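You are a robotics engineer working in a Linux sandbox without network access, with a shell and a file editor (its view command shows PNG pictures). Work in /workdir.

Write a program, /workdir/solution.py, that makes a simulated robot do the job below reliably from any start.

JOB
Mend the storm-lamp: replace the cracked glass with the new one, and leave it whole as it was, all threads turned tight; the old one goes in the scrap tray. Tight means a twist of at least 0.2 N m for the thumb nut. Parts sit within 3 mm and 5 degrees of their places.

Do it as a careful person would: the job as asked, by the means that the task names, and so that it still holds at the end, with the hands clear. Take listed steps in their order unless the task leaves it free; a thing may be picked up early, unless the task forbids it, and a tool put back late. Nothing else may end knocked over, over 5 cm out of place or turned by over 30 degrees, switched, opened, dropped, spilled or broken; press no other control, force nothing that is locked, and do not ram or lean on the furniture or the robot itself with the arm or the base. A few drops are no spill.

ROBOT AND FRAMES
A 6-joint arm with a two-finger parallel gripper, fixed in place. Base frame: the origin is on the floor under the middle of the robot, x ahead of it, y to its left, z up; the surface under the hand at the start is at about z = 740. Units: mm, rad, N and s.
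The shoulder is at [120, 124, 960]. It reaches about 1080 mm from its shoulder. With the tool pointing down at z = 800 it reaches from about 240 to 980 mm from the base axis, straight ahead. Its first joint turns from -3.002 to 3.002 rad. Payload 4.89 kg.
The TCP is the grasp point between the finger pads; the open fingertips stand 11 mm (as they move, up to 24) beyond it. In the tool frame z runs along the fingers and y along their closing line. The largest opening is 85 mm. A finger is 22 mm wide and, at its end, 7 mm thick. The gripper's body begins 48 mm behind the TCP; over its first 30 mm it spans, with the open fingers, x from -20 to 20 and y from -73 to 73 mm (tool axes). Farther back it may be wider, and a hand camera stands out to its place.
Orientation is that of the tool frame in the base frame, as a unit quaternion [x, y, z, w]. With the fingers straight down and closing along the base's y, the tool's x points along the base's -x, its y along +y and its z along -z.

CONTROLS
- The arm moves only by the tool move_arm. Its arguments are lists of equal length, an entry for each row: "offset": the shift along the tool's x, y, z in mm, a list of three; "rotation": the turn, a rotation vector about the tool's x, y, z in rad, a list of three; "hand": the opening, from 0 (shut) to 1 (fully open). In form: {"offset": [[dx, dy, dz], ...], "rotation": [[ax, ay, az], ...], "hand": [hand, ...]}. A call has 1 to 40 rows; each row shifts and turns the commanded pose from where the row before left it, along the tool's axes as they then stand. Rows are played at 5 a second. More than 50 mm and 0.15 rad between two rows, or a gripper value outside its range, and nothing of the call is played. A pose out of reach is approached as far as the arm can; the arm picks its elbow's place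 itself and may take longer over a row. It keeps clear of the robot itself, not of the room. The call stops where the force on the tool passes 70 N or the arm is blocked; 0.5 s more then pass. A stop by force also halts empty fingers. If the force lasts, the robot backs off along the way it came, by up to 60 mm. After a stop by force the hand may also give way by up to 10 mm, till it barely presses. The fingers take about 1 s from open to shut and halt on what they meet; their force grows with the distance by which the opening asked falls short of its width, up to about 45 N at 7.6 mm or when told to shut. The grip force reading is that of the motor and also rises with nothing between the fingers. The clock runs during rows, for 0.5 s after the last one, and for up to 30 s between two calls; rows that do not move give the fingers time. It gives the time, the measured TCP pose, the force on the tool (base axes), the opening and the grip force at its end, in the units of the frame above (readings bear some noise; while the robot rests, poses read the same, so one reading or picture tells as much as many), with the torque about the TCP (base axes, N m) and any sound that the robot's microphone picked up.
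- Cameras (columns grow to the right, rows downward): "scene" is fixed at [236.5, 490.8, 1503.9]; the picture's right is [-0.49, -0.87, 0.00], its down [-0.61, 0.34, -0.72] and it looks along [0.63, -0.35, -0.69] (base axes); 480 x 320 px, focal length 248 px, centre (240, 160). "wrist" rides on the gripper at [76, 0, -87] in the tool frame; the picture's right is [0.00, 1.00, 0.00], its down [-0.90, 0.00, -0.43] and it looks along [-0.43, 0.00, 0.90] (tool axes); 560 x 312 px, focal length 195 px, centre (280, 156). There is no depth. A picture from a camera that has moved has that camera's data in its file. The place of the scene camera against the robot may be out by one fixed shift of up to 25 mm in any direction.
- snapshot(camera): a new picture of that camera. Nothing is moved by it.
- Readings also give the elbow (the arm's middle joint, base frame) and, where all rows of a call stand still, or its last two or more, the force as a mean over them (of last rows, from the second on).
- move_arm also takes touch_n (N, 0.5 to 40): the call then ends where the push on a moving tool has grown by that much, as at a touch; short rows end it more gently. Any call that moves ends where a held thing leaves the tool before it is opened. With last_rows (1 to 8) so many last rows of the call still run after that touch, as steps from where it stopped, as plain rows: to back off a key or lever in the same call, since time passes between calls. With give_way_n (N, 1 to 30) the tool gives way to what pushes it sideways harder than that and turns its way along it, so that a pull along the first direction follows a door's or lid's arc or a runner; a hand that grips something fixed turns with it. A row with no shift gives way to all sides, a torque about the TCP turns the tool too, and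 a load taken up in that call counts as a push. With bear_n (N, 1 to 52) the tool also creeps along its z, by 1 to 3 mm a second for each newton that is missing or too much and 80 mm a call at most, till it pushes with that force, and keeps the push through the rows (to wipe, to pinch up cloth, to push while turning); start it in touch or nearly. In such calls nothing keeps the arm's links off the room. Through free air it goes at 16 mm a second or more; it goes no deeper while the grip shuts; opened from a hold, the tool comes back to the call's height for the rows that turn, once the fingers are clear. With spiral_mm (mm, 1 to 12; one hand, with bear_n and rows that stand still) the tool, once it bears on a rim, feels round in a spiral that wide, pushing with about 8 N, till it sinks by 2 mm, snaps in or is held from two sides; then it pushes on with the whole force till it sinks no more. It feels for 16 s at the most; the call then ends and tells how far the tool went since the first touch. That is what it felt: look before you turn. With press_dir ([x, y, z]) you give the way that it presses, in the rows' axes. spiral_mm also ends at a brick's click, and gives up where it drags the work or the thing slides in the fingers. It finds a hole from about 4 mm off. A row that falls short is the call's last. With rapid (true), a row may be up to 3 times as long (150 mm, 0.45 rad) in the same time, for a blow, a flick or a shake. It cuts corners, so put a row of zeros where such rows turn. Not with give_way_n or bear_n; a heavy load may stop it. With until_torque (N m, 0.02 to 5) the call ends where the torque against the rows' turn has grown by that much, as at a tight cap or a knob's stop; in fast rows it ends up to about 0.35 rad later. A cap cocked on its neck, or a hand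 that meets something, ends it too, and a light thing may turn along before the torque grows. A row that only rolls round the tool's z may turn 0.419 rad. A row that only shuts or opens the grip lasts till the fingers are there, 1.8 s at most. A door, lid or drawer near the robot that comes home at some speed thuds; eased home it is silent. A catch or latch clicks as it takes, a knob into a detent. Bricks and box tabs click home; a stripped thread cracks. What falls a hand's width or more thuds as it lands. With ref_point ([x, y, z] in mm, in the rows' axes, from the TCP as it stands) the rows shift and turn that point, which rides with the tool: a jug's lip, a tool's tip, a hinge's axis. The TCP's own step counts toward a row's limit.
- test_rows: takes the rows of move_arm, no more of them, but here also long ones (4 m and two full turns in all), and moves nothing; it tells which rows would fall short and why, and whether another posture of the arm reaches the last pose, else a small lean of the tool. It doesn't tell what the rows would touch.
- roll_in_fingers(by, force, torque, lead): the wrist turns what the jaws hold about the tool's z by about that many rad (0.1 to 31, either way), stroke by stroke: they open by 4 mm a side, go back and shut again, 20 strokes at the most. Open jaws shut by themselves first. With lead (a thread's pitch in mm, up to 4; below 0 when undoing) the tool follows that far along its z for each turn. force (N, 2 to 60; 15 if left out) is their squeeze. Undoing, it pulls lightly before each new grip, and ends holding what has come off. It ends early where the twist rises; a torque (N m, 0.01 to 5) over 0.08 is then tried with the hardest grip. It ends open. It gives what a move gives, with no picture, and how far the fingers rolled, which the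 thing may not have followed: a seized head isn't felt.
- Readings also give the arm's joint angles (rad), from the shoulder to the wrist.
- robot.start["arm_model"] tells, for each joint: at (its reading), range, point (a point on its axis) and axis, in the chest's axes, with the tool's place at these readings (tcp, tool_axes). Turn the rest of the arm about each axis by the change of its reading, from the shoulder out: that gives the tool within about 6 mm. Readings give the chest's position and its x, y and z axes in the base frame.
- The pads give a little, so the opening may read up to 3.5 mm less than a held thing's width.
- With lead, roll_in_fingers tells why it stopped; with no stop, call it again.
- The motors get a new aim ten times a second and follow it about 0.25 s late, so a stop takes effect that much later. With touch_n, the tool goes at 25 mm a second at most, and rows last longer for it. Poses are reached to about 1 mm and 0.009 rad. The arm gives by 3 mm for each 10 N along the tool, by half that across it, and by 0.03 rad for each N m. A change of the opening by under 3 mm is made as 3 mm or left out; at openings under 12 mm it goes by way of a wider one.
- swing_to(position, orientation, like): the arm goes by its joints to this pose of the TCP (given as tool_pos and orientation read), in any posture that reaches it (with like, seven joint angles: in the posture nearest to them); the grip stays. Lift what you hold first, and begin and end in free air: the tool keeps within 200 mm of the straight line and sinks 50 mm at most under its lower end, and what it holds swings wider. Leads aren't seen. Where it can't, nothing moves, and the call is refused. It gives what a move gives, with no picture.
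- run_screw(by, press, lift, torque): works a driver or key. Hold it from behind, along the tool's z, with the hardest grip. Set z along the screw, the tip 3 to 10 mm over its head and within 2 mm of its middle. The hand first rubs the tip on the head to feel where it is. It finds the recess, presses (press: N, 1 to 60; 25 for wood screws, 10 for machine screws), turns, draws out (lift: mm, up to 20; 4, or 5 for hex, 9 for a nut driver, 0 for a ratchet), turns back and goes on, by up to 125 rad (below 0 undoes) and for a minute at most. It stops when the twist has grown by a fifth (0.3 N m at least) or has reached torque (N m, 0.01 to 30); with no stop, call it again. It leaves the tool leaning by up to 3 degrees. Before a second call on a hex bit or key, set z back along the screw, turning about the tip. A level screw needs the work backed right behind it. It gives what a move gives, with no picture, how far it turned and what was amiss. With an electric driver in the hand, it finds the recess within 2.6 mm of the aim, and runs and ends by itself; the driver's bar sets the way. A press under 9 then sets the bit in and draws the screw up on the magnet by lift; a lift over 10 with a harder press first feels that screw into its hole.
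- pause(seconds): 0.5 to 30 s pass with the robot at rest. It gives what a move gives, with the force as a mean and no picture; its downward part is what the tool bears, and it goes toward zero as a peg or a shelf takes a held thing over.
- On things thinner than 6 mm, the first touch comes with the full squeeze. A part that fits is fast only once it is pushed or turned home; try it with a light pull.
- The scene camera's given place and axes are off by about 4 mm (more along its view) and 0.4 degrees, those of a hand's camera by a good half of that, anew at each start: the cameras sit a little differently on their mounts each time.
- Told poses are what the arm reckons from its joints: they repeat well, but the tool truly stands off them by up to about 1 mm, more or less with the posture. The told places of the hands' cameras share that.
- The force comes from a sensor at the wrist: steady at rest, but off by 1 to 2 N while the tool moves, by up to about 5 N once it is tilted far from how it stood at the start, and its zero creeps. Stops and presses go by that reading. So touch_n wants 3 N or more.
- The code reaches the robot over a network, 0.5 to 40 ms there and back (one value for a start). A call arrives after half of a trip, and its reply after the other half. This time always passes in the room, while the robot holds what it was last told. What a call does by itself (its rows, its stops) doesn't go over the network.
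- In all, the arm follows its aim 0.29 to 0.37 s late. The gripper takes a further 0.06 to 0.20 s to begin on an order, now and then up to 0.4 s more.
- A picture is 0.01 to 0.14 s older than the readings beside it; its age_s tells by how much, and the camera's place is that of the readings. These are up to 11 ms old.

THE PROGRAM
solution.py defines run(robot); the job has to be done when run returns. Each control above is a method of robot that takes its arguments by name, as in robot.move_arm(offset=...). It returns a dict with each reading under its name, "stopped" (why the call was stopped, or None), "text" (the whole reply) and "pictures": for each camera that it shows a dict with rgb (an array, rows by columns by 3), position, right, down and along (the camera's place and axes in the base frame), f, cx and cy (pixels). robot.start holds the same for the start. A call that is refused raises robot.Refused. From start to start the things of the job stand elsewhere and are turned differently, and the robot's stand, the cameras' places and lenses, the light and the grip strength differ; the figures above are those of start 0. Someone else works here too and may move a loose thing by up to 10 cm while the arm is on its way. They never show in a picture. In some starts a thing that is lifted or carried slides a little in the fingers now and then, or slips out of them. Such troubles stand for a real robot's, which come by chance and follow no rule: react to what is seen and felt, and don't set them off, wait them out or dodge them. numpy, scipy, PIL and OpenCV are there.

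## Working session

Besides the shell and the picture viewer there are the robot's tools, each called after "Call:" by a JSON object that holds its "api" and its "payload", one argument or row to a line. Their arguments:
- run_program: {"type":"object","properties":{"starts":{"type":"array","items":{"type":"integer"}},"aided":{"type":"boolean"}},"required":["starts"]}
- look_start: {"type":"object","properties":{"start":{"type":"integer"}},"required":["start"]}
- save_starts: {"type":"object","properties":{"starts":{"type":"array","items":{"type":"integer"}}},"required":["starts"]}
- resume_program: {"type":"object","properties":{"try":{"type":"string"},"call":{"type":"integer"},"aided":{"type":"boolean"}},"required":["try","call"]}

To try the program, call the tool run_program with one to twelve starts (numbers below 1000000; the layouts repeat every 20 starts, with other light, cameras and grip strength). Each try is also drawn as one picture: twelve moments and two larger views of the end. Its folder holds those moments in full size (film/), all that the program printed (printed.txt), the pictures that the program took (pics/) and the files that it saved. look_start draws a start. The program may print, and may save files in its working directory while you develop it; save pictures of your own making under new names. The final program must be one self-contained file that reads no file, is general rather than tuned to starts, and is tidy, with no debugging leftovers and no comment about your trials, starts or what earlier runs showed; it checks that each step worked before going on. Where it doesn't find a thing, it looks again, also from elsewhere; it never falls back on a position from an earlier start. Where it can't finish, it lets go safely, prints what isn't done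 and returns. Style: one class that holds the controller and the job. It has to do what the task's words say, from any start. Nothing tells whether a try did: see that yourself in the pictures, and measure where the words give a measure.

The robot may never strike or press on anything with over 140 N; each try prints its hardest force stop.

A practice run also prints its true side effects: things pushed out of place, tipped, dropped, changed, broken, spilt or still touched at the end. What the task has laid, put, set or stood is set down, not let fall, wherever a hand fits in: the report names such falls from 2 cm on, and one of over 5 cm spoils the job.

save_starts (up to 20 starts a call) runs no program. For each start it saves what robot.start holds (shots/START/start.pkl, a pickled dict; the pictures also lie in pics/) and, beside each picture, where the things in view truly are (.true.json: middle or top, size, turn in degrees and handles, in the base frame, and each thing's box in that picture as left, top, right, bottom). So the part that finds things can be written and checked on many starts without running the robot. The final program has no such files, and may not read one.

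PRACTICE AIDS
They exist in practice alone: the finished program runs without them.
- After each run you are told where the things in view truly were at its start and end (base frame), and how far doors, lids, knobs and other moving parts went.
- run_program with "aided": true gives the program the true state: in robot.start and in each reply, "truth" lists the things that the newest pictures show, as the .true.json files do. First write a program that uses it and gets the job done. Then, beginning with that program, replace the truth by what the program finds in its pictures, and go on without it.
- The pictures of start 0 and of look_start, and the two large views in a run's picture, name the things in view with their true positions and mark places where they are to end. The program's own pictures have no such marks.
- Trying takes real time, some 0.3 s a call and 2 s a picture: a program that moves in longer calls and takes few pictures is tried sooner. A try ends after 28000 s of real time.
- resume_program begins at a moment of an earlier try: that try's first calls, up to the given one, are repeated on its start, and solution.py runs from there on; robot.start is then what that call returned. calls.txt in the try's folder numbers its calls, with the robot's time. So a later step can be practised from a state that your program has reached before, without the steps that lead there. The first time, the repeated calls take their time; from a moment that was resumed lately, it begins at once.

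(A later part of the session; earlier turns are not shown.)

```bash
cd /workdir && cat src/a_shapes.py src/b_vision.py
```

```text
"""Mend a storm-lamp: take it apart, scrap the cracked glass, fit the new one, and screw it together again.

Units are mm, rad and N. A pose is a 4 x 4 matrix in the base frame. Every part is modelled as a few convex
pieces; the same models are fitted to the hand camera's pictures and keep the hand clear of the parts.
"""
from functools import lru_cache, partial
from itertools import pairwise, product
from types import SimpleNamespace

import cv2
import numpy as np
from scipy import ndimage
from scipy.linalg import block_diag
from scipy.spatial import ConvexHull
from scipy.spatial.transform import Rotation

UP = np.array([0.0, 0.0, 1.0])
TABLE = 740.0
FULLY_OPEN = 85.0
ROOMY, GRID = 32.0, 4.0


# ------------------------------------------------------------------ poses

def unit(vector):
    return vector / np.linalg.norm(vector)


def pose_of(position=(0, 0, 0), turn=np.eye(3)):
    pose = np.eye(4)
    pose[:3, :3], pose[:3, 3] = turn, position
    return pose


def spin(x=0.0, y=0.0, z=0.0):
    return Rotation.from_rotvec([x, y, z]).as_matrix()


def turn_between(start, end):
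    """Rotation vector, in the base frame, that takes one pose's axes to another's."""
    return Rotation.from_matrix(end[:3, :3] @ start[:3, :3].T).as_rotvec()


def apart(first, second):
    return np.linalg.norm(first[:3, 3] - second[:3, 3])


def carried(pose, points):
    return np.asarray(points, float) @ pose[:3, :3].T + pose[:3, 3]


def shifted(pose, shift):
    return pose_of(pose[:3, 3] + shift, pose[:3, :3])


def turned(pose, turn, pivot):
    return pose_of(pivot + turn @ (pose[:3, 3] - pivot), turn @ pose[:3, :3])


def inverse(pose):
    return np.linalg.inv(pose)


def heading(pose):
    return np.arctan2(pose[1, 0], pose[0, 0])


def lean(pose):
    """Angle between a part's own axis and the vertical."""
    return np.arccos(np.clip(pose[2, 2], -1, 1))


def upright(pose):
    """The pose after the least turn that makes its axis vertical."""
    axis = np.cross(pose[:3, 2], UP)
    return turned(pose, spin(*axis * lean(pose) / max(np.linalg.norm(axis), 1e-9)), pose[:3, 3])


def pointing_down(yaw=0.0, pitch=0.0):
    """Tool axes with the fingers down; at yaw 0 the camera faces ahead, and pitch raises the camera's side."""
    return spin(z=yaw) @ spin(y=pitch) @ np.diag([-1.0, 1.0, -1.0])


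# ------------------------------------------------------------------ the arm's build

SHOULDER = np.array([60.0, 0.0, 960.0])
SIDE_STEP, WRIST_STEP, TOOL_LENGTH, LONGEST_STRETCH = 133.0, 100.0, 242.0, 802.0
ROLL_LIMIT = 2.85
CAMERA_PLACE = np.array([76.0, 0.0, -87.0])


def wrist_of(position, direction):
    """For a TCP and a direction of the fingers: the tool's x with the last joint at 0, and the wrist's two knuckles."""
    wrist = position - TOOL_LENGTH * direction
    x, y, _ = wrist - SHOULDER
    swing = np.arctan2(y, x) - np.arcsin(SIDE_STEP / max(np.hypot(x, y), SIDE_STEP))
    side = np.array([-np.sin(swing), np.cos(swing), 0])
    back = unit(np.cross(side, direction))
    return back, wrist + WRIST_STEP * back - np.outer((0, SIDE_STEP), side)


def tool_pose(position, roll, direction=-UP):
    """The tool's pose at a given angle of the last joint."""
    back = wrist_of(position, direction)[0]
    return pose_of(position, np.column_stack([back, np.cross(direction, back), direction]) @ spin(z=roll))


def roll_of(tool):
    back = wrist_of(tool[:3, 3], tool[:3, 2])[0]
    return np.arctan2(-back @ tool[:3, 1], back @ tool[:3, 0])


def reachable(tool):
    nearest = min(np.hypot(*(point - SHOULDER)[:2]) for point in carried(tool, [(0, 0, 0), (0, 0, -TOOL_LENGTH)]))
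    stretch = np.linalg.norm(wrist_of(tool[:3, 3], tool[:3, 2])[1][1] - SHOULDER)
    return nearest > 240 and stretch < LONGEST_STRETCH and abs(roll_of(tool)) < 2.95


def within_reach(tool):
    """The same pose, drawn towards the middle of the arm's range as far as it has to be."""
    roll, outward = np.clip(roll_of(tool), -2.9, 2.9), unit((tool[:3, 3] - SHOULDER) * (1, 1, 0))
    middle = SHOULDER + 450 * outward + 90 * UP
    while not reachable(tool) and np.linalg.norm(middle - tool[:3, 3]) > 30:
        tool = tool_pose(tool[:3, 3] + 10 * unit(middle - tool[:3, 3]) * (1, 1, 0.2), roll, tool[:3, 2])
    return tool


def blended(start, goal, share):
    position, direction = ((1 - share) * start[:3, column] + share * goal[:3, column] for column in (3, 2))
    return tool_pose(position, (1 - share) * roll_of(start) + share * roll_of(goal), unit(direction))


def poses_between(start, goal, stride, turn=0.135):
    """Tool poses at most a stride and a turn apart that lead to a goal within the last joint's range."""
    count = max(apart(start, goal) / stride, 1)
    while True:
        count = int(np.ceil(count))
        poses = [blended(start, goal, (index + 1) / count) for index in range(count)]
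        widest = max(np.linalg.norm(turn_between(*pair)) for pair in pairwise([start] + poses))
        if widest <= turn:
            return poses
        count *= widest / turn


# ------------------------------------------------------------------ models

def piece(stuff, points):
    points = np.asarray(points, float)
    return SimpleNamespace(stuff=stuff, points=points, faces=np.unique(ConvexHull(points).equations.round(4), axis=0))


def ring(radius, height, x, sides):
    angles = np.arange(sides) * 2 * np.pi / sides
    return np.c_[x + radius * np.cos(angles), radius * np.sin(angles), np.full(sides, height)]


def lathed(stuff, *profile, x=0.0):
    """A convex round piece through (radius, height) pairs."""
    sides = 48 if profile[0][0] > 20 else 24
    return piece(stuff, np.vstack([ring(radius, height, x, sides) for radius, height in profile]))


def mark(stuff, radius, height, x=0.0, facing=0):
    """A circle on the piece listed before it, seen from above (facing 1), from below (-1) or from both sides."""
    return SimpleNamespace(stuff=stuff, points=ring(radius, height, x, 48), faces=None, facing=facing)


def prism(stuff, half_width, *corners):
    """A convex piece with (y, z) corners that reaches half_width to both sides along x."""
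    return piece(stuff, [(x, y, z) for x in (-half_width, half_width) for y, z in corners])


def distance_outside(pieces, points):
    return np.min([(points @ part.faces[:, :3].T + part.faces[:, 3]).max(axis=-1)
                   for part in pieces if part.faces is not None], axis=0)


def skin_of(pieces, spacing):
    """Points spread over the surface of some pieces."""
    found = []
    for part in pieces:
        if part.faces is not None:
            low, high = part.points.min(axis=0), part.points.max(axis=0)
            axes = [np.linspace(a, b, int((b - a) / spacing) + 2) for a, b in zip(low, high)]
            grid = np.stack(np.meshgrid(*axes), axis=-1).reshape(-1, 3)
            depth = distance_outside([part], grid)
            found += [grid[(depth < 0.1) & (depth > -0.6 * spacing)], part.points[::1 + len(part.points) // 24]]
    return np.vstack(found)


def make_thing(name, pieces, **traits):
    """A thing on the table, with its surface points and a grid of distances from it."""
    corners = np.vstack([part.points for part in pieces])
    low, high = corners.min(axis=0) - ROOMY, corners.max(axis=0) + ROOMY
    grid = np.stack(np.meshgrid(*[np.arange(a, b + GRID, GRID) for a, b in zip(low, high)], indexing="ij"), axis=-1)
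    return SimpleNamespace(name=name, pieces=pieces, height=corners[:, 2].max(), skin=skin_of(pieces, 10),
                           radius=np.hypot(corners[:, 0], corners[:, 1]).max(), corner=low,
                           field=np.array([distance_outside(pieces, slab) for slab in grid]),
                           pose=None, seat=None, **traits)


def distance_to(thing, points):
    cells = (carried(inverse(thing.pose), points) - thing.corner) / GRID
    return ndimage.map_coordinates(thing.field, cells.T, order=1, cval=ROOMY)


def lowest(thing):
    return carried(thing.pose, thing.skin)[:, 2].min()


def highest(thing):
    return carried(thing.pose, thing.skin)[:, 2].max()


def middle_of(thing):
    return carried(thing.pose, [0, 0, thing.height / 2])


# Each part has its origin in the middle of its foot; the lamp's x runs through both rods, the hood's along its arms.
ROD_PLACES = (-60.0, 60.0)
GLASS_SEAT, HOOD_SEAT, NUT_SEAT, THREAD_START, ROD_TOP, BURNER_TOP = 40.0, 133.0, 144.0, 150.0, 156.0, 69.0
BASE = [lathed("red", (76.6, 0), (76, 26), (68, 40)), lathed("brass", (32.8, 40), (32.8, 48)),
        mark("vague", 30, 48), lathed("vague", (22, 40), (6, BURNER_TOP))]
for place in ROD_PLACES:
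    BASE += [lathed("steel", (5.2, 40), (5.2, 44), x=place), lathed("vague", (3, 44), (3, 137), x=place),
             lathed("steel", (7, 137), (7, 141), x=place), lathed("steel", (3, 144), (3, ROD_TOP), x=place)]
HOOD = [lathed("red", (24, 0), (24, 7)), lathed("red", (35.9, 7.5), (35.9, 11), (19, 17)),
        prism("red", 70.9, (-11.2, 8), (11.2, 8), (11.2, 11), (-11.2, 11)),
        *[mark("hole", 3.8, 9.5, x=place) for place in ROD_PLACES],
        lathed("red", (19, 17), (19, 42.5)), lathed("red", (22, 42.5), (22, 45), (3, 51))]
NUT = [lathed("brass", (7, 0), (7, 7)), mark("hole", 2.9, 0, facing=-1),
       lathed("brass", (13.1, 7), (13.1, 18)), mark("hole", 2.9, 18, facing=1)]
GLASS = [lathed("glass", (28, 0), (28, 100)),
         *[mark(stuff, radius, height) for height in (0, 100) for stuff, radius in (("rim", 28), ("mouth", 25))]]
TRAY = [prism("vague", 65, (-75, 0), (75, 0), (75, 30), (-75, 30))]
WRIST = [lathed("hand", (42, -66), (42, -150)), lathed("hand", (60, -150), (60, -300)),
         lathed("hand", (35, -70), (35, -125), x=72)]


def finger_reach(opening):
    """How far the fingertips stand beyond the TCP."""
    return np.interp(opening, [0, 27, 40, 56, 70, 85], [23.7, 23.5, 22.1, 19.6, 16.0, 10.7])


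def finger_pieces(opening):
    gap, tip = opening / 2, finger_reach(opening)
    outlines = [(11, (gap, tip), (gap + 7.5, tip), (gap + 7.5, tip - 38), (gap, tip - 38)),
                (7, (gap + 7, tip - 2), (gap + 13, tip - 6), (gap + 14, tip - 42), (gap + 7, tip - 42)),
                (19, (gap + 5, tip - 43), (gap + 12, tip - 40), (gap + 30, tip - 48), (gap + 32, tip - 60),
                 (50, -76), (12, -76))]
    return [prism("hand", half_width, *[(side * y, z) for y, z in corners])
            for side in (-1, 1) for half_width, *corners in outlines] + [
        prism("hand", 20, (-20, -63), (20, -63), (20, -76), (-20, -76))]


def grip_on(part, turn, slant):
    """The tool pose that pinches a part across its axis, drawn back as far as the pads need to clear the table."""
    tool = part.pose @ pose_of(part.pinch * UP, pointing_down(turn, slant)) @ pose_of(-part.depth * UP)
    side = np.array([-np.sign(tool[2, 0]), 0, 1])
    corner = side * (11, 0, finger_reach(part.width))
    way = tool[:3, :3] @ (corner - 3 * side - part.depth * UP)
    return shifted(tool, -way * np.clip((TABLE + 2 - carried(tool, corner)[2]) / max(-way[2], 1), 0, 1))


@lru_cache
def hand_skin(opening):
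    return np.vstack([skin_of(finger_pieces(opening), 9), skin_of(WRIST, 20)])
# ------------------------------------------------------------------ pictures

CLEAR_EDGE = {"red": 0.12, "brass": 0.10, "blue": 0.12, "tint": 0.008, "light": 0.014}
CLEAR_PATCH = {"red": 0.25, "brass": 0.20, "tint": 0.014}


def blurred(image, sigma):
    return cv2.GaussianBlur(image, (0, 0), sigma)


def grown(mask, pixels):
    disc = cv2.getStructuringElement(cv2.MORPH_ELLIPSE, (2 * pixels + 1, 2 * pixels + 1))
    return cv2.dilate(mask.astype(np.uint8), disc) > 0


def smooth_regions(rgb):
    """Labels of the picture's evenly coloured, roughly grey regions."""
    logs = np.log(blurred(rgb.astype(np.float32), 1.1) + 8)
    light = logs.mean(axis=2)
    detail = np.abs(light - blurred(light, 1.6))
    sharp = detail > max(0.016, 5 * np.median(detail))
    return ndimage.label(~grown(sharp | (np.ptp(logs, axis=2) > 0.4), 1))[0]


def table_colour(rgb):
    """The colour of the largest smooth region that is neither black nor glaring."""
    regions = smooth_regions(rgb)
    regions[(rgb.mean(axis=2) < 60) | (rgb.mean(axis=2) > 215)] = 0
    sizes = np.bincount(regions.ravel())
    sizes[0] = 0
    return np.median(rgb[regions == sizes.argmax()], axis=0).astype(np.float32)


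def read_picture(picture, grey):
    """A view: the camera's pose and, balanced on the table's grey, a map for each thing that the eye goes by."""
    rgb = picture["rgb"].astype(np.float32) / grey
    red, green, blue = np.moveaxis(blurred(rgb, 0.6), 2, 0)
    logs = np.log(blurred(rgb, 1.2) + 0.03)
    regions = smooth_regions(picture["rgb"])
    plain = (np.ptp(logs, axis=2) < 0.16) & (logs[..., 1] > -0.7) & (logs[..., 1] < 0.45)
    sizes = np.bincount(regions[plain], minlength=regions.max() + 1)
    sizes[0] = 0
    table = (sizes > 5000)[regions] & plain
    tint = logs @ np.float32([-0.7, 1.0, -0.3])
    usual = np.median(tint[table]) if table.any() else np.float32(0)
    around = ndimage.median_filter(np.where(table, blurred(tint, 3), usual)[4::8, 4::8], 17)
    tint = np.where(plain, np.clip(tint - cv2.resize(around, tint.shape[::-1]), -0.02, 0.07), np.float32(0))
    cues = {"red": red - green - 0.4 * np.maximum(green - blue, 0), "brass": green - blue, "blue": blue ** 1.2, "tint": tint,
            "light": np.log(blurred(rgb.mean(axis=2), 0.6) + 0.03)}
    told = pose_of(picture["position"], np.column_stack([picture[axis] for axis in ("right", "down", "along")]))
    return SimpleNamespace(told=told, camera=told, focal=picture["f"], centre=np.array([picture["cx"], picture["cy"]]),
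                           cues=cues, table=table, hand=np.zeros(table.shape, bool))


def project(view, points):
    """Pixel positions and depths of points."""
    local = (points - view.camera[:3, 3]) @ view.camera[:3, :3]
    depth = np.maximum(local[..., 2], 5.0)
    return view.focal * local[..., :2] / depth[..., None] + view.centre - 0.5, depth


def ray_through(view, pixel):
    return view.camera[:3, :3] @ np.append((np.asarray(pixel) + 0.5 - view.centre) / view.focal, 1)


def point_at_height(view, pixel, height):
    ray = ray_through(view, pixel)
    return view.camera[:3, 3] + ray * (height - view.camera[2, 3]) / min(ray[2], -0.05)


def sampled(image, pixels, outside=0):
    """A map's values at a 2-d array of pixel positions."""
    pixels = np.clip(pixels, -1e4, 1e4).astype(np.float32)
    return cv2.remap(image.astype(np.float32), pixels, None, cv2.INTER_LINEAR, borderValue=outside)


def painted(view, placed):
    """For each pixel, the index of the (piece, pose) that is seen there, the list running from low to high."""
    labels = np.full(view.table.shape, -1, np.int16)
    for index, (part, pose) in enumerate(placed):
        pixels, depth = project(view, carried(pose, part.points))
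        if depth.min() > 5 and np.abs(pixels).max() < 1e4:
            cv2.fillConvexPoly(labels, cv2.convexHull((pixels * 16).astype(np.int32)), index, cv2.LINE_8, 4)
    return labels


def covered(view, things):
    return painted(view, [(part, thing.pose) for thing in things for part in thing.pieces]) >= 0


# ------------------------------------------------------------------ fitting models to pictures

STANDING = (15, 15, 0, 0, 0, 0.2)
ANYHOW = (15, 15, 15, 0.3, 0.3, 0.3)


def outline(view, part, pose, spacing=2.5):
    """Points along a piece's outline (in its own frame), their pixels and the outward normals."""
    pixels, depth = project(view, carried(pose, part.points))
    if depth.min() <= 5:
        return np.zeros((0, 3)), np.zeros((0, 2)), np.zeros((0, 2))
    corners = cv2.convexHull(pixels.astype(np.float32), returnPoints=False)[:, 0]
    ahead = np.roll(corners, -1)
    sides = pixels[ahead] - pixels[corners]
    lengths = np.linalg.norm(sides, axis=1) + 1e-9
    ends = np.cumsum(lengths)
    stations = np.arange(0, ends[-1], max(spacing, ends[-1] / 150))
    side = np.searchsorted(ends, stations, side="right")
    share = 1 - (ends[side] - stations) / lengths[side]
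    points = part.points[corners[side]] + share[:, None] * (part.points[ahead[side]] - part.points[corners[side]])
    normals = np.c_[sides[side, 1], -sides[side, 0]] / lengths[side, None]
    return points, project(view, carried(pose, points))[0], normals


def cue_between(inner, outer):
    """The map that shows the border between two stuffs, and whether it falls (+1) or rises (-1) outwards."""
    if inner in ("rim", "mouth"):
        return ("light", 1 if inner == "rim" else -1) if outer != "hand" else None
    if inner == "glass":
        return ("tint", 1) if outer == "table" else None
    if (inner, outer) == ("brass", "table"):
        return "blue", -1
    if {inner, outer} <= {"red", "brass", "steel", "hole", "table"}:
        for colour in ("brass", "red"):
            if (inner == colour) != (outer == colour):
                return colour, 1 if inner == colour else -1
    return None


def stacked(view, things):
    """(piece, pose, thing) for all that a view from above may show, from low to high."""
    placed = []
    for thing in things:
        eye = carried(inverse(thing.pose), view.camera[:3, 3])
        for part in thing.pieces:
            if part.faces is not None:
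                top = carried(thing.pose, part.points)[:, 2].max()
            if part.faces is not None or part.facing * (eye[2] - part.points[0, 2]) >= 0:
                placed.append((top, len(placed), (part, thing.pose, thing)))
    return [entry for _, _, entry in sorted(placed)]


def expected_edges(view, thing, others):
    """The parts of a thing's outline that ought to show in a view: (cue, sign, points, normals) for each."""
    placed = stacked(view, [thing] + others)
    labels = painted(view, [entry[:2] for entry in placed])
    labels[view.hand] = len(placed)
    labels = np.pad(labels[2:-2, 2:-2], 2, constant_values=len(placed))
    stuffs = [entry[0].stuff for entry in placed] + ["hand", "table"]
    own = np.array([entry[2] is thing for entry in placed] + [False, False])

    def label_at(pixels):
        columns, rows = np.clip(np.rint(pixels), 0, np.array(labels.shape[::-1]) - 1).astype(int).T
        return labels[rows, columns]

    edges = []
    for index, (part, pose, _) in enumerate(placed):
        if not own[index] or part.stuff == "vague":
            continue
        points, pixels, normals = outline(view, part, pose)
        inner, outer = label_at(pixels - 1.2 * normals), label_at(pixels + 2.5 * normals)
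        see_through = part.stuff in ("glass", "rim", "mouth")
        shown = own[inner] if see_through else (inner == index) & (outer < index)
        for label in np.unique(outer[shown]):
            cue = cue_between(part.stuff, stuffs[label])
            if cue:
                chosen = shown & (outer == label)
                edges.append((*cue, points[chosen], normals[chosen]))
    return edges


def find_edges(view, cue, sign, pixels, normals, reach):
    """How far along each normal the edge lies, and how clear it is (1 and more: clear)."""
    steps = np.arange(-reach - 2, reach + 2.25, 0.5)
    line = pixels[:, None] + steps[:, None] * normals[:, None]
    across = normals[:, None, ::-1] * (1, -1)
    profile = sum(sampled(view.cues[cue], line + aside * across) for aside in (-1, 0, 1)) / 3
    response, offsets = sign * (profile[:, :-4] - profile[:, 4:]) / CLEAR_EDGE[cue], steps[2:-2]
    peaked = (response[:, 2:-2] >= response[:, 1:-3]) & (response[:, 2:-2] >= response[:, 3:-1])
    merit = np.sqrt(np.maximum(response[:, 2:-2], 0)) * peaked * np.exp(-0.5 * (offsets[2:-2] / reach) ** 2)
    best, rows = merit.argmax(axis=1) + 2, np.arange(len(pixels))
    before, peak, after = (response[rows, best + k] for k in (-2, 0, 2))
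    between = np.clip((after - before) / np.maximum(2 * (2 * peak - before - after), 1e-6), -0.5, 0.5)
    return offsets[best] + between, peak * (merit.max(axis=1) > 0)


def edge_equations(view, thing, edges, reach):
    """Misfits of the outline, their weights, and their slopes for a shift and turn of the thing and of the camera."""
    misfits, weights, slopes = [np.zeros(0)], [np.zeros(0)], [np.zeros((0, 12))]
    axes, place = view.camera[:3, :3], view.camera[:3, 3]
    for cue, sign, points, normals in edges:
        points = carried(thing.pose, points)
        pixels, depth = project(view, points)
        misfit, clarity = find_edges(view, cue, sign, pixels, normals, reach)
        local = (points - place) @ axes
        pull = view.focal / depth[:, None] * np.c_[normals, -(normals * local[:, :2]).sum(axis=1) / depth]
        push = pull @ axes.T
        slopes.append(np.c_[push, np.cross(points - middle_of(thing), push), -pull, -np.cross(local, pull)])
        misfits.append(misfit)
        weights.append(np.clip(2 * clarity - 1, 0, 1) * (0.4 if cue == "tint" else 1.0))
    return np.concatenate(misfits), np.concatenate(weights), np.concatenate(slopes)


def fit(thing, views, others, slack, reaches=(10, 6, 4, 3, 2, 2), axes=np.eye(3), camera_slack=None):
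    """Move a thing until its outline lies on the views' edges; returns the share of the outline that does.

    slack says how far it may stray along and about the three axes. With camera_slack, the camera's seat on
    the hand is corrected too.
    """
    frames = block_diag(axes, axes, np.eye(6))
    stiffness = frames / np.square(np.r_[slack, camera_slack or np.zeros(6)] + 1e-5) @ frames.T
    strayed = np.zeros(12)
    for reach in reaches:
        parts = [edge_equations(view, thing, expected_edges(view, thing, others), reach) for view in views]
        misfit, weight, slope = (np.concatenate(column) for column in zip(*parts))
        step = np.zeros(12)
        for width in (0.6, 0.4, 0.25, 0.25):
            trust = weight / (1 + ((misfit - slope @ step) / (width * reach)) ** 2) ** 2
            step = np.linalg.solve((slope.T * trust) @ slope + stiffness,
                                   slope.T @ (trust * misfit) - stiffness @ strayed)
        strayed += step
        thing.pose = shifted(turned(thing.pose, spin(*step[3:6]), middle_of(thing)), step[:3])
        if camera_slack:
            for view in views:
                view.camera = view.camera @ pose_of(step[6:9], spin(*step[9:]))
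    matched = (weight > 0.2) & (np.abs(misfit - slope @ step) < 1.0)
    return matched.sum() / max(len(matched), 25)


# ------------------------------------------------------------------ finding a part that may lie anyhow

def open_to_view(view, part, others):
    """Where a patch of a part's colour would belong neither to the hand nor to another thing."""
    placed = stacked(view, others)
    telling = [entry[0].stuff in ("red", "brass") and entry[0].stuff != part.colour != "tint" for entry in placed]
    return ~grown(view.hand | ~np.array(telling + [True])[painted(view, [entry[:2] for entry in placed])], 2)


def centroid(mask):
    return np.array([columns.sum(), rows.sum()]) / max(len(rows), 1)


def patches(view, part, others, height):
    """The patches of a part's colour and about its size, as (place at that height, pixel, mask)."""
    coloured = (view.cues[part.colour] > CLEAR_PATCH[part.colour]) & open_to_view(view, part, others)
    coloured = ndimage.binary_opening(coloured)
    labels = ndimage.label(grown(coloured, 3))[0]
    found = []
    for index in np.argsort(-np.bincount(labels.ravel())[1:])[:25] + 1:
        mask = ndimage.binary_fill_holes(coloured & (labels == index))
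        place = point_at_height(view, centroid(mask), height)
        area = mask.sum() * (project(view, place)[1] / view.focal) ** 2
        if 0.15 < area / part.area < 4:
            found.append((place, centroid(mask), mask))
    return found


def meeting_point(views, pixels):
    """The point nearest to the rays through one pixel of each view, and by how much they miss it."""
    eyes = [view.camera[:3, 3] for view in views]
    rays = [unit(ray_through(view, pixel)) for view, pixel in zip(views, pixels)]
    across = [np.eye(3) - np.outer(ray, ray) for ray in rays]
    point = np.linalg.solve(sum(across), sum(flat @ eye for flat, eye in zip(across, eyes)))
    return point, max(np.linalg.norm(flat @ (point - eye)) for flat, eye in zip(across, eyes))


def attitudes(part):
    """Turns that cover all the ways in which a part can lie."""
    for tilt in np.linspace(0, np.pi, 9):
        for swing in np.linspace(0, 2 * np.pi, max(1, round(16 * np.sin(tilt))), endpoint=False):
            for twist in np.arange(0, np.pi, 0.27) if part.has_arms else [0]:
                yield spin(z=swing) @ spin(y=tilt) @ spin(z=twist)


def identify(part, views, others, point, masks):
    """Give a part the pose that best explains its patches around a point; returns how well it does."""
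    windows = [open_to_view(view, part, others) for view in views]

    def shapes(pose):
        part.pose = pose
        return [covered(view, [part]) & window for view, window in zip(views, windows)]

    def likeness(pose):
        return np.mean([np.count_nonzero(shape & mask) / np.count_nonzero(shape | mask)
                        for shape, mask in zip(shapes(pose), masks)])

    def centred(pose):
        return shifted(pose, point - meeting_point(views, [centroid(shape) for shape in shapes(pose)])[0])

    def fitted(pose, slack, bonus):
        part.pose = pose
        for _ in range(2):
            quality = fit(part, views, others, slack, (8, 6, 4, 3, 2))
        return quality + likeness(part.pose) + bonus, quality, part.pose

    guesses = sorted((pose_of(point - turn @ part.skin.mean(axis=0), turn) for turn in attitudes(part)), key=likeness)
    standing = max((pose_of((*point[:2], TABLE), spin(z=twist)) for twist in np.arange(0, np.pi, 0.2)), key=likeness)
    results = [fitted(pose, ANYHOW, 0) for pose in sorted(map(centred, guesses[-40:]), key=likeness)[-6:]]
    _, quality, part.pose = max(results + [fitted(standing, STANDING, 0.12)], key=lambda result: result[0])
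    return quality


# ------------------------------------------------------------------ maps of the table

CELL = 5.0
MAP_X, MAP_Y = np.meshgrid(np.arange(0, 1250, CELL), np.arange(-900, 1200, CELL), indexing="ij")


def map_at(plan, points):
    cells = (np.atleast_2d(points)[:, :2] - (MAP_X[0, 0], MAP_Y[0, 0])) / CELL
    return ndimage.map_coordinates(plan, cells.T, order=1, mode="nearest")


def plan_view(views, value_of, height, hidden_by=()):
    """The mean over the views of a picture map, laid on a level plane; 0 where no view reaches."""
    total, count = np.zeros(MAP_X.shape), np.zeros(MAP_X.shape)
    for view in views:
        pixels = project(view, np.dstack([MAP_X, MAP_Y, np.full(MAP_X.shape, height)]))[0]
        seen = sampled(~grown(view.hand | covered(view, hidden_by), 4), pixels)
        total += seen * sampled(value_of(view), pixels)
        count += seen
    return total / np.maximum(count, 1)


def bareness(view):
    return np.where(view.table, 1.0, -1.0)


def matched_by(plan, shape):
    """The mean of a plan view under a shape, given as a test of x and y, for each place of the shape."""
    steps = np.arange(-160, 161, CELL)
    inside = shape(*np.meshgrid(steps, steps, indexing="ij"))
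    return cv2.filter2D(plan, -1, inside / inside.sum(), borderType=cv2.BORDER_CONSTANT)


def best_place(score):
    best = np.unravel_index(score.argmax(), score.shape)
    return score[best], np.array([MAP_X[best], MAP_Y[best], 0.0])


def spot_lamp(views, table):
    """A rough pose of the base, a wide red disc with bare table around it, or None."""
    red = plan_view(views, lambda view: view.cues["red"] > CLEAR_PATCH["red"], table + 30)
    bare = plan_view(views, lambda view: view.table, table)
    score, place = best_place(matched_by(red, lambda x, y: np.hypot(x, y) < 75)
                              * np.sqrt(matched_by(bare, lambda x, y: abs(np.hypot(x, y) - 115) < 20).clip(0)))
    return pose_of(place + table * UP) if score > 0.35 else None


def lamp_heading(views, lamp):
    """The direction in which a thumb nut shows on each side of the lamp's middle."""
    brass = plan_view(views, lambda view: view.cues["brass"] > CLEAR_PATCH["brass"], lamp[2, 3] + NUT_SEAT + 16)
    brass = matched_by(brass, lambda x, y: np.hypot(x, y) < 20)
    return max(np.arange(0, np.pi, 0.05),
               key=lambda yaw: map_at(brass, carried(lamp @ pose_of(turn=spin(z=yaw)),
                                                     [(x, 0, 0) for x in ROD_PLACES])).prod())


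def spot_tray(views, table, hidden_by):
    """The pose of the tray, an oblong that isn't table with bare table around it, or None."""
    bare, found = plan_view(views, bareness, table + 15, hidden_by), []
    for yaw in np.arange(0, np.pi, 0.1):
        def beyond(x, y):
            return np.maximum(abs(x * np.cos(yaw) + y * np.sin(yaw)) - 65, abs(y * np.cos(yaw) - x * np.sin(yaw)) - 75)
        score = (matched_by(bare, lambda x, y: abs(beyond(x, y) - 22) < 14)
                 - matched_by(bare, lambda x, y: abs(beyond(x, y) + 7) < 15))
        found.append((*best_place(score), yaw))
    score, place, yaw = max(found, key=lambda entry: entry[0])
    return pose_of(place + table * UP, spin(z=yaw)) if score > 1.0 else None


def room_map(views, table, things):
    """For each cell, how far inside the open table top it lies; below 0 beyond its edge or under a strange thing."""
    bare = plan_view(views, bareness, table, things) > 0.1
    for thing in things:
        bare |= np.hypot(MAP_X - thing.pose[0, 3], MAP_Y - thing.pose[1, 3]) < thing.radius + 45
    bare |= ~ndimage.binary_opening(~bare, iterations=2, border_value=1)
    return CELL * (ndimage.distance_transform_edt(bare) - ndimage.distance_transform_edt(~bare))
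```

```bash
cd /workdir && cat runs/014_start6/log.txt | cut -c1-220; cat runs/014_start6/printed.txt
```

```text
    0 c0 p0  > find_lamp
    7 c7 p4   fit_lamp n3 (650.1 411.4 740.0 h90.0 l0.0) err[0.1 1.4 0. ] y-90.0 t0 [0.89, 0.89]
   24 c15 p8   fit_lamp n4 (649.6 410.3 740.0 h89.9 l0.0) err[-0.4  0.3  0. ] y-90.0 t0 [0.83, 0.84]
   24 c15 p8  > find_rest
   29 c17 p9   find_tray (695.0 600.0 740.0 h80.2 l0.0) err[4. 1. 0.] y-100.0 t0 
   29 c17 p9   > search new glass
   39 c23 p12    examine new glass True at [677.4 211.2 790. ] (674.6 223.4 740.0 h65.5 l0.0) err[-0.4  0.4 -0. ] y-95.0 t0 [0.27, 0.29, 0.27, 0.28, 0.83, 0.83, 0.83, 0.83, 0.82, 0.82]
   39 c23 p12  > take_off first nut
   49 c27 p14   fit_lamp n2 (649.9 410.4 740.0 h90.0 l0.0) err[-0.1  0.4  0. ] y-90.0 t0 [0.85, 0.83]
   49 c27 p14   choose_grip first nut 0.0 (649.9 350.4 912.0 h90.0 l180.0) roll 1.91 in part (0.0 0.0 28.0 h-0.0 l180.0) 
   54 c30 p15   fit_lamp n1 (649.8 410.6 740.0 h90.0 l0.0) err[-0.2  0.6  0. ] y-90.0 t0 [0.85, 0.85]
   54 c30 p15   locate first nut True (649.9 350.4 884.0 h90.0 l0.0) err[-0.1  0.4  0. ] y-90.0 t0 [0.85, 0.85]
   56 c31 p15   feel False (650.7 350.5 912.7 h90.1 l179.6) F[-0.4, 0.3, -0.4] 
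   57 c33 p16   fit_lamp n1 (649.9 411.1 740.0 h90.0 l0.0) err[-0.1  1.1  0. ] y-90.0 t0 [0.84, 0.83]
   57 c33 p16   locate first nut True (649.9 350.4 884.0 h90.0 l0.0) err[-0.1  0.4  0. ] y-90.0 t0 [0.84, 0.83]
   60 c35 p16   grip first nut o26.8 g39.0 F[-0.2, -0.1, 0.2] 
   63 c36 p16   turn_nut first nut False by -5.70 z144.91 roll -2.84 T-0.02 F[-1.0, -0.1, -3.1] 
   70 c39 p16   grip first nut o26.5 g38.8 F[-0.9, 0.4, 0.0] 
   74 c40 p16   turn_nut first nut False by -5.70 z145.81 roll -2.85 T-0.04 F[-0.8, -0.7, -3.4] 
   81 c44 p16   grip first nut o26.0 g38.5 F[-0.5, -0.1, 0.1] 
   84 c45 p16   turn_nut first nut False by -5.70 z146.72 roll -2.85 T-0.02 F[-0.8, 0.0, -0.4] 
   91 c48 p16   grip first nut o26.5 g38.9 F[0.0, 0.5, 0.2] 
   94 c49 p16   turn_nut first nut False by -5.70 z147.63 roll -2.85 T-0.03 F[-1.3, 0.7, -0.9] 
  100 c52 p16   grip first nut o26.5 g38.1 F[-1.9, 1.6, -0.1] 
  104 c53 p16   turn_nut first nut False by -5.70 z148.53 roll -2.85 T-0.02 F[0.2, 0.2, -3.2] 
  112 c57 p16   grip first nut o26.8 g39.0 F[-0.5, 0.8, 0.4] 
  115 c58 p16   turn_nut first nut False by -5.70 z149.44 roll -2.86 T-0.03 F[-0.4, -0.1, 0.2] 
  123 c62 p16   grip first nut o26.8 g38.6 F[-0.6, 0.6, -0.1] 
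  126 c63 p16   turn_nut first nut False by -5.70 z150.00 roll -2.85 T0.0 F[-0.5, -0.1, -1.0] 
  130 c65 p16   comes_free True [-0.76, -0.11, -0.85] 
  132 c67 p16   > park
  138 c69 p17    check_grasp True (-0.2 0.2 -28.8 h-89.4 l2.5) err[-0.1  0.4  0.3] y-57.0 t0 [0.93, 0.9, 0.93, 0.93, 0.9, 0.93, 0.54, 0.91, 0.07, 0.57]
  140 c71 p18    check_grasp False (-0.4 0.2 -28.8 h-89.4 l2.5) err[-1.   0.3 -0.5] y-102.0 t2 [0.93, 0.93, 0.9, 0.93, 0.9, 0.95, 0.62, 0.93, 0.07, 0.9]
  142 c72 p18    feel False (585.0 275.6 748.5 h-44.2 l0.1) F[-0.3, 0.5, -0.7] 
  144 c73 p18    feel True (585.3 275.3 740.3 h-44.2 l0.1) F[-1.4, 0.1, 0.1] 
  146 c76 p19    locate first nut True (584.8 275.2 740.0 h-46.0 l0.0) err[-1.2  0.2  0. ] y-102.0 t0 [0.98]
  146 c76 p19  > take_off second nut
  156 c81 p21   fit_lamp n2 (652.9 416.8 740.0 h99.3 l0.0) err[ -9.1 -17.2   0. ] y-115.0 t0 [0.07, 0.07]
  170 c87 p24   fit_lamp n2 (661.5 433.9 740.0 h86.3 l0.0) err[-0.5 -0.1  0. ] y-115.0 t0 [0.47, 0.48]
  182 c93 p27   fit_lamp n2 (661.1 433.8 740.0 h87.9 l0.0) err[-0.9 -0.2  0. ] y-115.0 t0 [0.47, 0.46]
  196 c99 p30   fit_lamp n2 (661.1 433.8 740.0 h85.9 l0.0) err[-0.9 -0.2  0. ] y-115.0 t0 [0.46, 0.47]
Setback (take off the second nut): the lamp is not clearly in sight.
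  201 c101 p31  > recover
  204 c103 p31  > take_off second nut
  211 c107 p33   fit_lamp n2 (661.4 434.1 740.0 h85.0 l0.0) err[-0.6  0.1  0. ] y-115.0 t0 [0.48, 0.51]
  211 c107 p33   choose_grip second nut 0.0 (666.6 493.9 912.0 h-95.0 l180.0) roll -0.97 in part (0.0 0.0 28.0 h-180.0 l180.0) 
  217 c110 p34   fit_lamp n1 (661.5 434.2 740.0 h85.0 l0.0) err[-0.5  0.2  0. ] y-115.0 t0 [0.76, 0.76]
  217 c110 p34   locate second nut True (666.6 493.9 884.0 h85.0 l0.0) err[-21.4   5.9  -0. ] y-115.0 t0 [0.76, 0.76]
  219 c111 p34   feel True (667.2 493.8 924.8 h-94.9 l179.8) F[-0.2, 0.0, 0.2] 
Setback (take off the second nut): the fingers met something on the way to the second nut.
  220 c112 p34  > recover
  223 c114 p34  > take_off second nut
  233 c119 p36   fit_lamp n2 (661.6 434.3 740.0 h82.4 l0.0) err[-0.4  0.3  0. ] y-115.0 t0 [0.48, 0.47]
  242 c125 p39   fit_lamp n2 (661.7 434.1 740.0 h86.0 l0.0) err[-0.3  0.1  0. ] y-115.0 t0 [0.49, 0.46]
  255 c131 p42   fit_lamp n2 (661.5 434.1 740.0 h85.9 l0.0) err[-0.5  0.1  0. ] y-115.0 t0 [0.48, 0.49]
  268 c137 p45   fit_lamp n2 (661.1 434.1 740.0 h87.1 l0.0) err[-0.9  0.1  0. ] y-115.0 t0 [0.49, 0.47]
Setback (take off the second nut): the lamp is not clearly in sight.
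  274 c139 p46  > recover
  277 c141 p46  > take_off second nut
  284 c145 p48   fit_lamp n2 (661.0 434.0 740.0 h83.2 l0.0) err[-1.  0.  0.] y-115.0 t0 [0.47, 0.48]
  297 c151 p51   fit_lamp n2 (661.4 434.2 740.0 h80.2 l0.0) err[-0.6  0.2  0. ] y-115.0 t0 [0.48, 0.49]
  310 c157 p54   fit_lamp n2 (661.4 434.1 740.0 h85.7 l0.0) err[-0.6  0.1  0. ] y-115.0 t0 [0.49, 0.5]
  323 c163 p57   fit_lamp n2 (661.6 434.1 740.0 h80.9 l0.0) err[-0.4  0.1  0. ] y-115.0 t0 [0.46, 0.5]
Setback (take off the second nut): the lamp is not clearly in sight.
  329 c165 p58  > recover
  332 c167 p58  > take_off second nut
  339 c171 p60   fit_lamp n2 (661.6 434.4 740.0 h85.7 l0.0) err[-0.4  0.4  0. ] y-115.0 t0 [0.5, 0.5]
  339 c171 p60   choose_grip second nut 0.0 (666.1 494.2 912.0 h-94.3 l180.0) roll -0.98 in part (0.0 0.0 28.0 h-180.0 l180.0) 
  344 c174 p61   fit_lamp n1 (661.5 434.3 740.0 h85.7 l0.0) err[-0.5  0.3  0. ] y-115.0 t0 [0.76, 0.76]
  344 c174 p61   locate second nut True (666.1 494.2 884.0 h85.7 l0.0) err[-21.9   6.2  -0. ] y-115.0 t0 [0.76, 0.76]
  346 c175 p61   feel True (666.2 494.4 924.8 h-94.5 l179.7) F[-1.5, -0.2, 2.0] 
Setback (take off the second nut): the fingers met something on the way to the second nut.
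  347 c176 p61  > recover
  350 c178 p61  > take_off second nut
  360 c183 p63   fit_lamp n2 (661.2 433.9 740.0 h84.4 l0.0) err[-0.8 -0.1  0. ] y-115.0 t0 [0.47, 0.47]
  370 c189 p66   fit_lamp n2 (661.8 433.9 740.0 h85.9 l0.0) err[-0.2 -0.1  0. ] y-115.0 t0 [0.47, 0.47]
  383 c195 p69   fit_lamp n2 (661.8 434.1 740.0 h85.7 l0.0) err[-0.2  0.1  0. ] y-115.0 t0 [0.47, 0.48]
  396 c201 p72   fit_lamp n2 (661.1 434.1 740.0 h81.7 l0.0) err[-0.9  0.1  0. ] y-115.0 t0 [0.47, 0.49]
Setback (take off the second nut): the lamp is not clearly in sight.
  401 c203 p73  > recover
Not done: take off the second nut; take off the hood; put the cracked glass in the scrap tray; fit the new glass; fit the hood; screw the first nut tight; screw the second nut tight; check the lamp.
  404 c205 p73  end cpu 11 fix (-0.1 -0.3 4.6 h0.2 l0.1)
Setback (take off the second nut): the lamp is not clearly in sight.
Setback (take off the second nut): the fingers met something on the way to the second nut.
Setback (take off the second nut): the lamp is not clearly in sight.
Setback (take off the second nut): the lamp is not clearly in sight.
Setback (take off the second nut): the fingers met something on the way to the second nut.
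Setback (take off the second nut): the lamp is not clearly in sight.
Not done: take off the second nut; take off the hood; put the cracked glass in the scrap tray; fit the new glass; fit the hood; screw the first nut tight; screw the second nut tight; check the lamp.
```

```bash
cd /workdir && sed -n 308,412p src/c_job.py; cat dev/log.py dev/rv.py dev/ed.py
```

```text
    def lift(self, height):
        """Raise the held part straight up until its lowest point is at a height."""
        part = self.held
        part.seat, self.grasp = None, inverse(self.tool) @ part.pose
        for limit, stride in ((12, 3), (np.inf, 12)):
            if height > lowest(part) + 1:
                self.move(within_reach(shifted(self.tool, min(height - lowest(part), limit) * UP)), stride)

    def park(self):
        """Stand the held part on a free spot of the table nearby."""
        part = self.held
        slanted = self.grasp[2, 2] > -0.95
        spots = np.c_[MAP_X.ravel(), MAP_Y.ravel()]
        room = self.room.ravel() - part.radius
        for thing in self.known(part):
            room = np.minimum(room, np.linalg.norm(spots - thing.pose[:2, 3], axis=1) - thing.radius - part.radius)
        from_shoulder = np.linalg.norm(spots - SHOULDER[:2], axis=1)
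        cost = (np.linalg.norm(spots - part.pose[:2, 3], axis=1) + 0.5 * abs(from_shoulder - 480)
                + 5 * np.maximum((110 if slanted else 60) - room, 0) + 1000 * (abs(from_shoulder - 550) > 220))
        self.set_down(pose_of((*spots[cost.argmin()], TABLE)), 25)
        if lean(part.pose) > 0.05 or not self.locate(part):
            self.search(part, middle_of(part))

    def set_down(self, spot, hover):
        """Lower the held part onto a spot, as upright as the hand can bring it, and let go."""
        part, floor = self.held, spot[2, 3]

        def placings():
            slant = np.arctan2(self.grasp[0, 2], -self.grasp[2, 2])
            standing = pose_of(turn=spin(y=np.clip(slant, *STEEPEST) - slant)) @ upright(
                pose_of(turn=pointing_down(0, slant)) @ self.grasp)
            standing[:3, 3] = 0
            standing[2, 3] = -carried(standing, part.skin)[:, 2].min()
            return [spot @ pose_of(turn=spin(z=turn)) @ standing @ inverse(self.grasp) for turn in TURNS]

        for _ in range(2):
            goal = self.roomiest(placings(), part.gape, part, hover=hover)
            self.travel(shifted(goal, hover * UP))
            if not self.check_grasp():
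                break
        if not self.sink(lowest(part) - floor - 8, 5, 5):
            self.sink(16, 1.5, 4)
        for _ in range(2):
            if lowest(part) > floor + 2:
                self.sink(lowest(part) - floor + 5, 1.5, 4)
        self.let_go()
        if lean(part.pose) < 0.3:
            part.pose = pose_of((*part.pose[:2, 3], floor), upright(part.pose)[:3, :3])

    def bring(self, part):
        """Fetch a part and lower it onto its place on the lamp; ends holding it there."""
        self.make_ready(part)
        self.sight_lamp(part.home[0, 3])
        self.fetch(part)
        hover = (BURNER_TOP if part is self.new_glass else ROD_TOP) + 24 - part.home[2, 3]
        seats = [self.base.pose @ part.home @ pose_of(turn=spin(z=turn)) @ inverse(self.grasp)
                 for turn in ((0, np.pi) if part.has_arms else TURNS)]
        seat = self.roomiest(seats, part.gape, part, roll=0.0) @ self.grasp
        across = self.base.pose[:3, 1] * -np.sign(self.base.pose[0, 1])
        for pecks in (PECKS[:7], PECKS):
            self.travel(shifted(seat, 150 * across + hover * UP) @ inverse(self.grasp))
            if self.check_grasp() and part is not self.hood:
                raise RuntimeError(f"the {part.name} has slid in the fingers")
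            self.travel(shifted(seat, hover * UP) @ inverse(self.grasp))
            self.check_lamp(self.look())
            if self.insert(seat, pecks):
                part.seat = part.home
                self.place_lamp(self.base.pose)
                return
            self.lift(seat[2, 3] + hover)
        raise RuntimeError(f"the {part.name} does not go into its place")

    def insert(self, seat, pecks):
        """Lower the held part, trying a little to each side if it misses; tells whether it got down to the seat."""
        part = self.held
        self.settle(shifted(seat, (part.pose - seat)[2, 3] * UP) @ inverse(self.grasp), 0.8)
        if self.sink((part.pose - seat)[2, 3] - part.entry - 5, 3, 5):
            return False
        for aside in pecks:
            self.settle(shifted(seat, aside + (part.entry + 3) * UP) @ inverse(self.grasp), 0.4)
            self.sink(part.entry + 7, 1.2, 4)
            if (part.pose - seat)[2, 3] < 2.6:
                return True
            self.lift(seat[2, 3] + part.entry + 3)
        return False

    def let_go(self):
        part = self.held
        self.open_to(self.opening if part is None else part.gape)
        self.back_out(part)

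    def back_out(self, part):
        """Draw the open fingers back from around a part."""
        self.move(within_reach(self.tool @ pose_of(-25 * UP) if part is None else self.approach(part, self.tool)), 12)

    def top_below(self, part):
        """The height of whatever stands under or close around a part."""
        near = [thing for thing in self.known(part)
                if np.linalg.norm((thing.pose - part.pose)[:2, 3]) < thing.radius + part.radius]
        return max([TABLE] + [highest(thing) for thing in near])

    # -------------------------------------------------------------- looking

    def look(self):
# ---- development logging
import time as _time, pickle as _pickle
np.set_printoptions(precision=1, suppress=True, linewidth=200)
_F = open('log.txt', 'w'); _print = print
def print(*a, **k):
    if 'file' not in k: _print(*a, file=_F, flush=True)
    _print(*a, **k)
_D = {'depth': 0, 'pics': 0, 'calls': 0, 'truth': [], 'fits': []}
def _p(pose):
    return 'None' if pose is None else '(%.1f %.1f %.1f h%.1f l%.1f)' % (*pose[:3, 3], np.degrees(heading(pose)), np.degrees(lean(pose)))
def _true(part):
    key = {'base': 'base', 'hood': 'hood', 'first nut': 'nut', 'second nut': 'nut', 'new glass': 'new', 'cracked glass': 'cracked', 'scrap tray': 'tray'}[part.name]
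    c = [t for t in _D['truth'] if key in t['name']]
    if not c or part.pose is None: return ''
    t = min(c, key=lambda t: np.linalg.norm(np.array(t.get('centre', t.get('top'))) - middle_of(part)))
    return ' err%s y%s t%s' % (middle_of(part) - t.get('centre', t.get('top')), t['yaw'], t.get('tilt'))
def _say(self, *words): print('%5.0f c%d p%d' % (self.reading['clock'], _D['calls'], _D['pics']), ' ' * _D['depth'], *words, flush=True, file=_F)
_fit = fit
def fit(thing, *a, **k):
    q = _fit(thing, *a, **k); _D['fits'].append(round(float(q), 2)); _D['last'] = thing.pose; return q
def _wrap(name, after=None, before=False):
    inner = getattr(LampMender, name)
    def outer(self, *a, **k):
        names = [x.name for x in a if hasattr(x, 'name')]
        if before: _say(self, '>', name, *names)
        _D['depth'] += before; n = len(_D['fits'])
        try: r = inner(self, *a, **k)
        finally: _D['depth'] -= before
        if after: _say(self, name, *names, after(self, a, r), _D['fits'][n:][-10:] or '')
        return r
    setattr(LampMender, name, outer)
for _n in ('find_lamp', 'find_rest', 'take_off', 'scrap', 'install', 'screw_on', 'inspect', 'recover', 'search', 'find_again', 'park'):
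    _wrap(_n, None, True)
_wrap('fit_lamp', lambda s, a, r: 'n%d %s%s' % (len(a[0]), _p(s.base.pose), _true(s.base)))
_wrap('locate', lambda s, a, r: '%s %s%s' % (r, _p(a[0].pose), _true(a[0])))
_wrap('examine', lambda s, a, r: '%s at %s %s%s' % (r, a[1], _p(a[0].pose), _true(a[0])))
_wrap('sits', lambda s, a, r: '%s %s%s' % (r, _p(inverse(s.base.pose) @ _D['last']), _true(a[0])))
_wrap('choose_grip', lambda s, a, r: '%s %s roll %.2f in part %s' % (a[1], _p(r), roll_of(r), _p(inverse(a[0].pose) @ r)))
_wrap('insert', lambda s, a, r: r)
_wrap('find_tray', lambda s, a, r: _p(s.tray.pose) + _true(s.tray))
_wrap('check_grasp', lambda s, a, r: '%s %s%s' % (r, _p(pose_of(turn=np.diag([-1., 1, -1])) @ s.grasp), _true(s.held)))
_wrap('feel', lambda s, a, r: '%s %s F%s' % (r, _p(s.held.pose if s.held else s.tool), s.reading['ft_force']))
_wrap('grip', lambda s, a, r: 'o%s g%s F%s' % (s.reading['opening'], s.reading['grip_force'], s.reading['ft_force']))
_wrap('turn_nut', lambda s, a, r: '%s by %.2f z%.2f roll %.2f T%s F%s' % (r, a[1], a[0].seat[2, 3], roll_of(s.tool), s.reading['wrist_torque'][2], s.reading['ft_force']))
_wrap('comes_free', lambda s, a, r: '%s %s' % (r, s.reading.get('mean force')))
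_play = LampMender.play
def _settle(self, goal, tol, inner=LampMender.settle):
    seq = []
    def note(): seq.append('%s/%d' % (self.tool[:3, 3] - goal[:3, 3], 1000 * np.linalg.norm(turn_between(self.tool, goal))))
    def play(*a, **k):
        r = _play(self, *a, **k); note(); return r
    note(); self.play = play
    try: inner(self, goal, tol)
    finally: del self.play
    if tol < 0.5 or len(seq) > 4: _say(self, 'settle', tol, *seq)
LampMender.settle = _settle
_look = LampMender.look
def _look2(self):
    v = _look(self); _D['log'].append(('look', _D['pics'], self.reading['opening'], self.tool, self.camera_fix, {t.name: (t.pose, t.seat) for t in self.known()}, _D['truth']))
    _pickle.dump(_D['log'], open('log.pkl', 'wb')); return v
LampMender.look = _look2
_D['log'] = []
class _Spy:
    def __init__(s, robot): s.r = robot; s.start = robot.start; s.Refused = robot.Refused
    def snapshot(s, **k):
        r = s.r.snapshot(**k); _D['pics'] += 1; _D['calls'] += 1; _D['truth'] = r.get('truth', []); return r
    def move_arm(s, **k):
        r = s.r.move_arm(**k); _D['calls'] += 1
        odd = [x for x in r if 'sound' in x or 'reach' in x or 'short' in x]
        if odd or 'left' in (r['stopped'] or ''): print('   !!', [str(r[x])[:90] for x in odd], r['clock'], r['tool_pos'], (r['stopped'] or '')[:50], file=_F)
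        return r
def run(robot):
    m = LampMender(_Spy(robot)); t = _time.process_time()
    m.mend(); _say(m, 'end cpu %.0f' % (_time.process_time() - t), 'fix', _p(m.camera_fix))
import sys,cv2,time,json,glob,pickle,os; sys.path.insert(0,'/workdir/dev')
from shots import sheet
from lib import *
from PIL import Image
np.set_printoptions(precision=2,suppress=True,linewidth=170)
def picture(f):
    j=json.load(open(f[:-4]+'.json')); j=j.get('camera',j) if isinstance(j.get('camera'),dict) else j
    p={k:(np.array(v) if isinstance(v,list) else v) for k,v in j.items()}; p['rgb']=np.array(Image.open(f).convert('RGB')); return p
class Run:
    """picture n as numbered by the log's p counter"""
    def __init__(s,name):
        s.dir=glob.glob('/workdir/runs/'+name)[0]; s.log={e[1]:e for e in pickle.load(open(s.dir+'/log.pkl','rb'))}
        s.files=[f for f in sorted(glob.glob(s.dir+'/pics/*.png'),key=lambda f:int(os.path.basename(f).split('_')[0])) if not os.path.basename(f).startswith('000')]
        s.grey=table_colour(picture(s.files[min(s.log)-1])['rgb'])
    def view(s,n):
        _,_,opening,tool,fix,things,truth=s.log[n]; p=picture(s.files[n-1]); v=read_picture(p,s.grey); v.camera=v.told@fix; v.rgb=p['rgb']; v.tool=tool; v.truth=truth
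        v.hand=grown(painted(v,[(f,tool) for f in finger_pieces(opening)])>=0,2); return v
    def mender(s,n):
        m=LampMender(SimpleNamespace(start=pickle.load(open('/workdir/shots/0/start.pkl','rb')))); m.tool=s.log[n][3]
        for t in [m.base,m.tray]+m.parts: t.pose,t.seat=s.log[n][5].get(t.name,(None,None))
        return m
def draw(v,t,others,k=3,pad=15,crop=True):
    im=cv2.resize(v.rgb,None,fx=k,fy=k,interpolation=cv2.INTER_CUBIC); al=[]
    for cue,sign,pts,n in expected_edges(v,t,others):
        px=project(v,carried(t.pose,pts))[0]; m,c=find_edges(v,cue,sign,px,n,2); al.append(px)
        for p,nn,mm,cc in zip(px,n,m,c):
            ok=cc>0.6 and abs(mm)<1
            cv2.circle(im,tuple(((p+.5)*k*16-8).astype(int)),12,(0,255,0) if ok else (0,0,255),-1,cv2.LINE_AA,4)
    if crop and al:
        al=np.vstack(al); a=np.maximum((al.min(0)-pad)*k,0).astype(int); b=((al.max(0)+pad)*k).astype(int); im=im[a[1]:b[1],a[0]:b[0]]
    return im
def gray(a,lo,hi): return np.dstack([(np.clip((a-lo)/(hi-lo),0,1)*255).astype(np.uint8)]*3)
def P(pose): return '(%.1f %.1f %.1f h%.1f l%.1f)' % (*pose[:3, 3], np.degrees(heading(pose)), np.degrees(lean(pose)))
"""ed(file, old, new) and fn(file, name, text): replace a top-level function or a method."""
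import re
def ed(f,old,new,n=1):
    p='/workdir/'+f; s=open(p).read(); assert s.count(old)>=1,('missing',old[:60]); assert n==0 or s.count(old)==n,('count',s.count(old),old[:60]); open(p,'w').write(s.replace(old,new))
def fn(f,name,text):
    p='/workdir/'+f; L=open(p).read().split('\n')
    i=[k for k,l in enumerate(L) if re.match(r'\s{0,4}def %s\('%name,l)]; assert len(i)==1,(name,i); i=i[0]
    ind=len(L[i])-len(L[i].lstrip()); j=i+1
    while j<len(L) and (not L[j].strip() or len(L[j])-len(L[j].lstrip())>ind): j+=1
    while not L[j-1].strip(): j-=1
    while L[i-1].strip().startswith('@'): i-=1
    if text: L[i:j]=text.strip('\n').split('\n')
    else:
        while j<len(L) and not L[j].strip(): j+=1
        L[i:j]=[]
    open(p,'w').write('\n'.join(L))
A,B,C='src/a_shapes.py','src/b_vision.py','src/c_job.py'
```

```bash
cd /workdir && ls runs/014_start6 runs/014_start6/film | head -50; sed -n 60,85p runs/014_start6/calls.txt | cut -c1-260
```

```text
runs/014_start6:
calls.txt
film
film.png
log.pkl
log.txt
pics
printed.txt
solution.py

runs/014_start6/film:
00_0s.png
01_15s.png
02_49s.png
03_65s.png
04_91s.png
05_112s.png
06_145s.png
07_182s.png
08_235s.png
09_277s.png
10_346s.png
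11_404s.png
60 120.3 s move_arm
61 121.3 s move_arm
62 122.8 s move_arm
63 126.5 s move_arm
64 127.7 s move_arm
65 130.0 s move_arm
66 131.4 s move_arm
67 132.5 s move_arm
68 137.7 s move_arm
69 137.7 s snapshot
70 140.0 s move_arm
71 140.0 s snapshot
72 141.7 s move_arm
73 143.7 s move_arm
74 145.0 s move_arm
75 146.2 s move_arm
76 146.3 s snapshot
77 148.0 s move_arm
78 150.7 s move_arm
79 150.7 s snapshot
80 156.5 s move_arm
81 156.5 s snapshot
82 161.9 s move_arm
83 161.9 s snapshot
84 163.7 s move_arm
85 163.7 s snapshot
```

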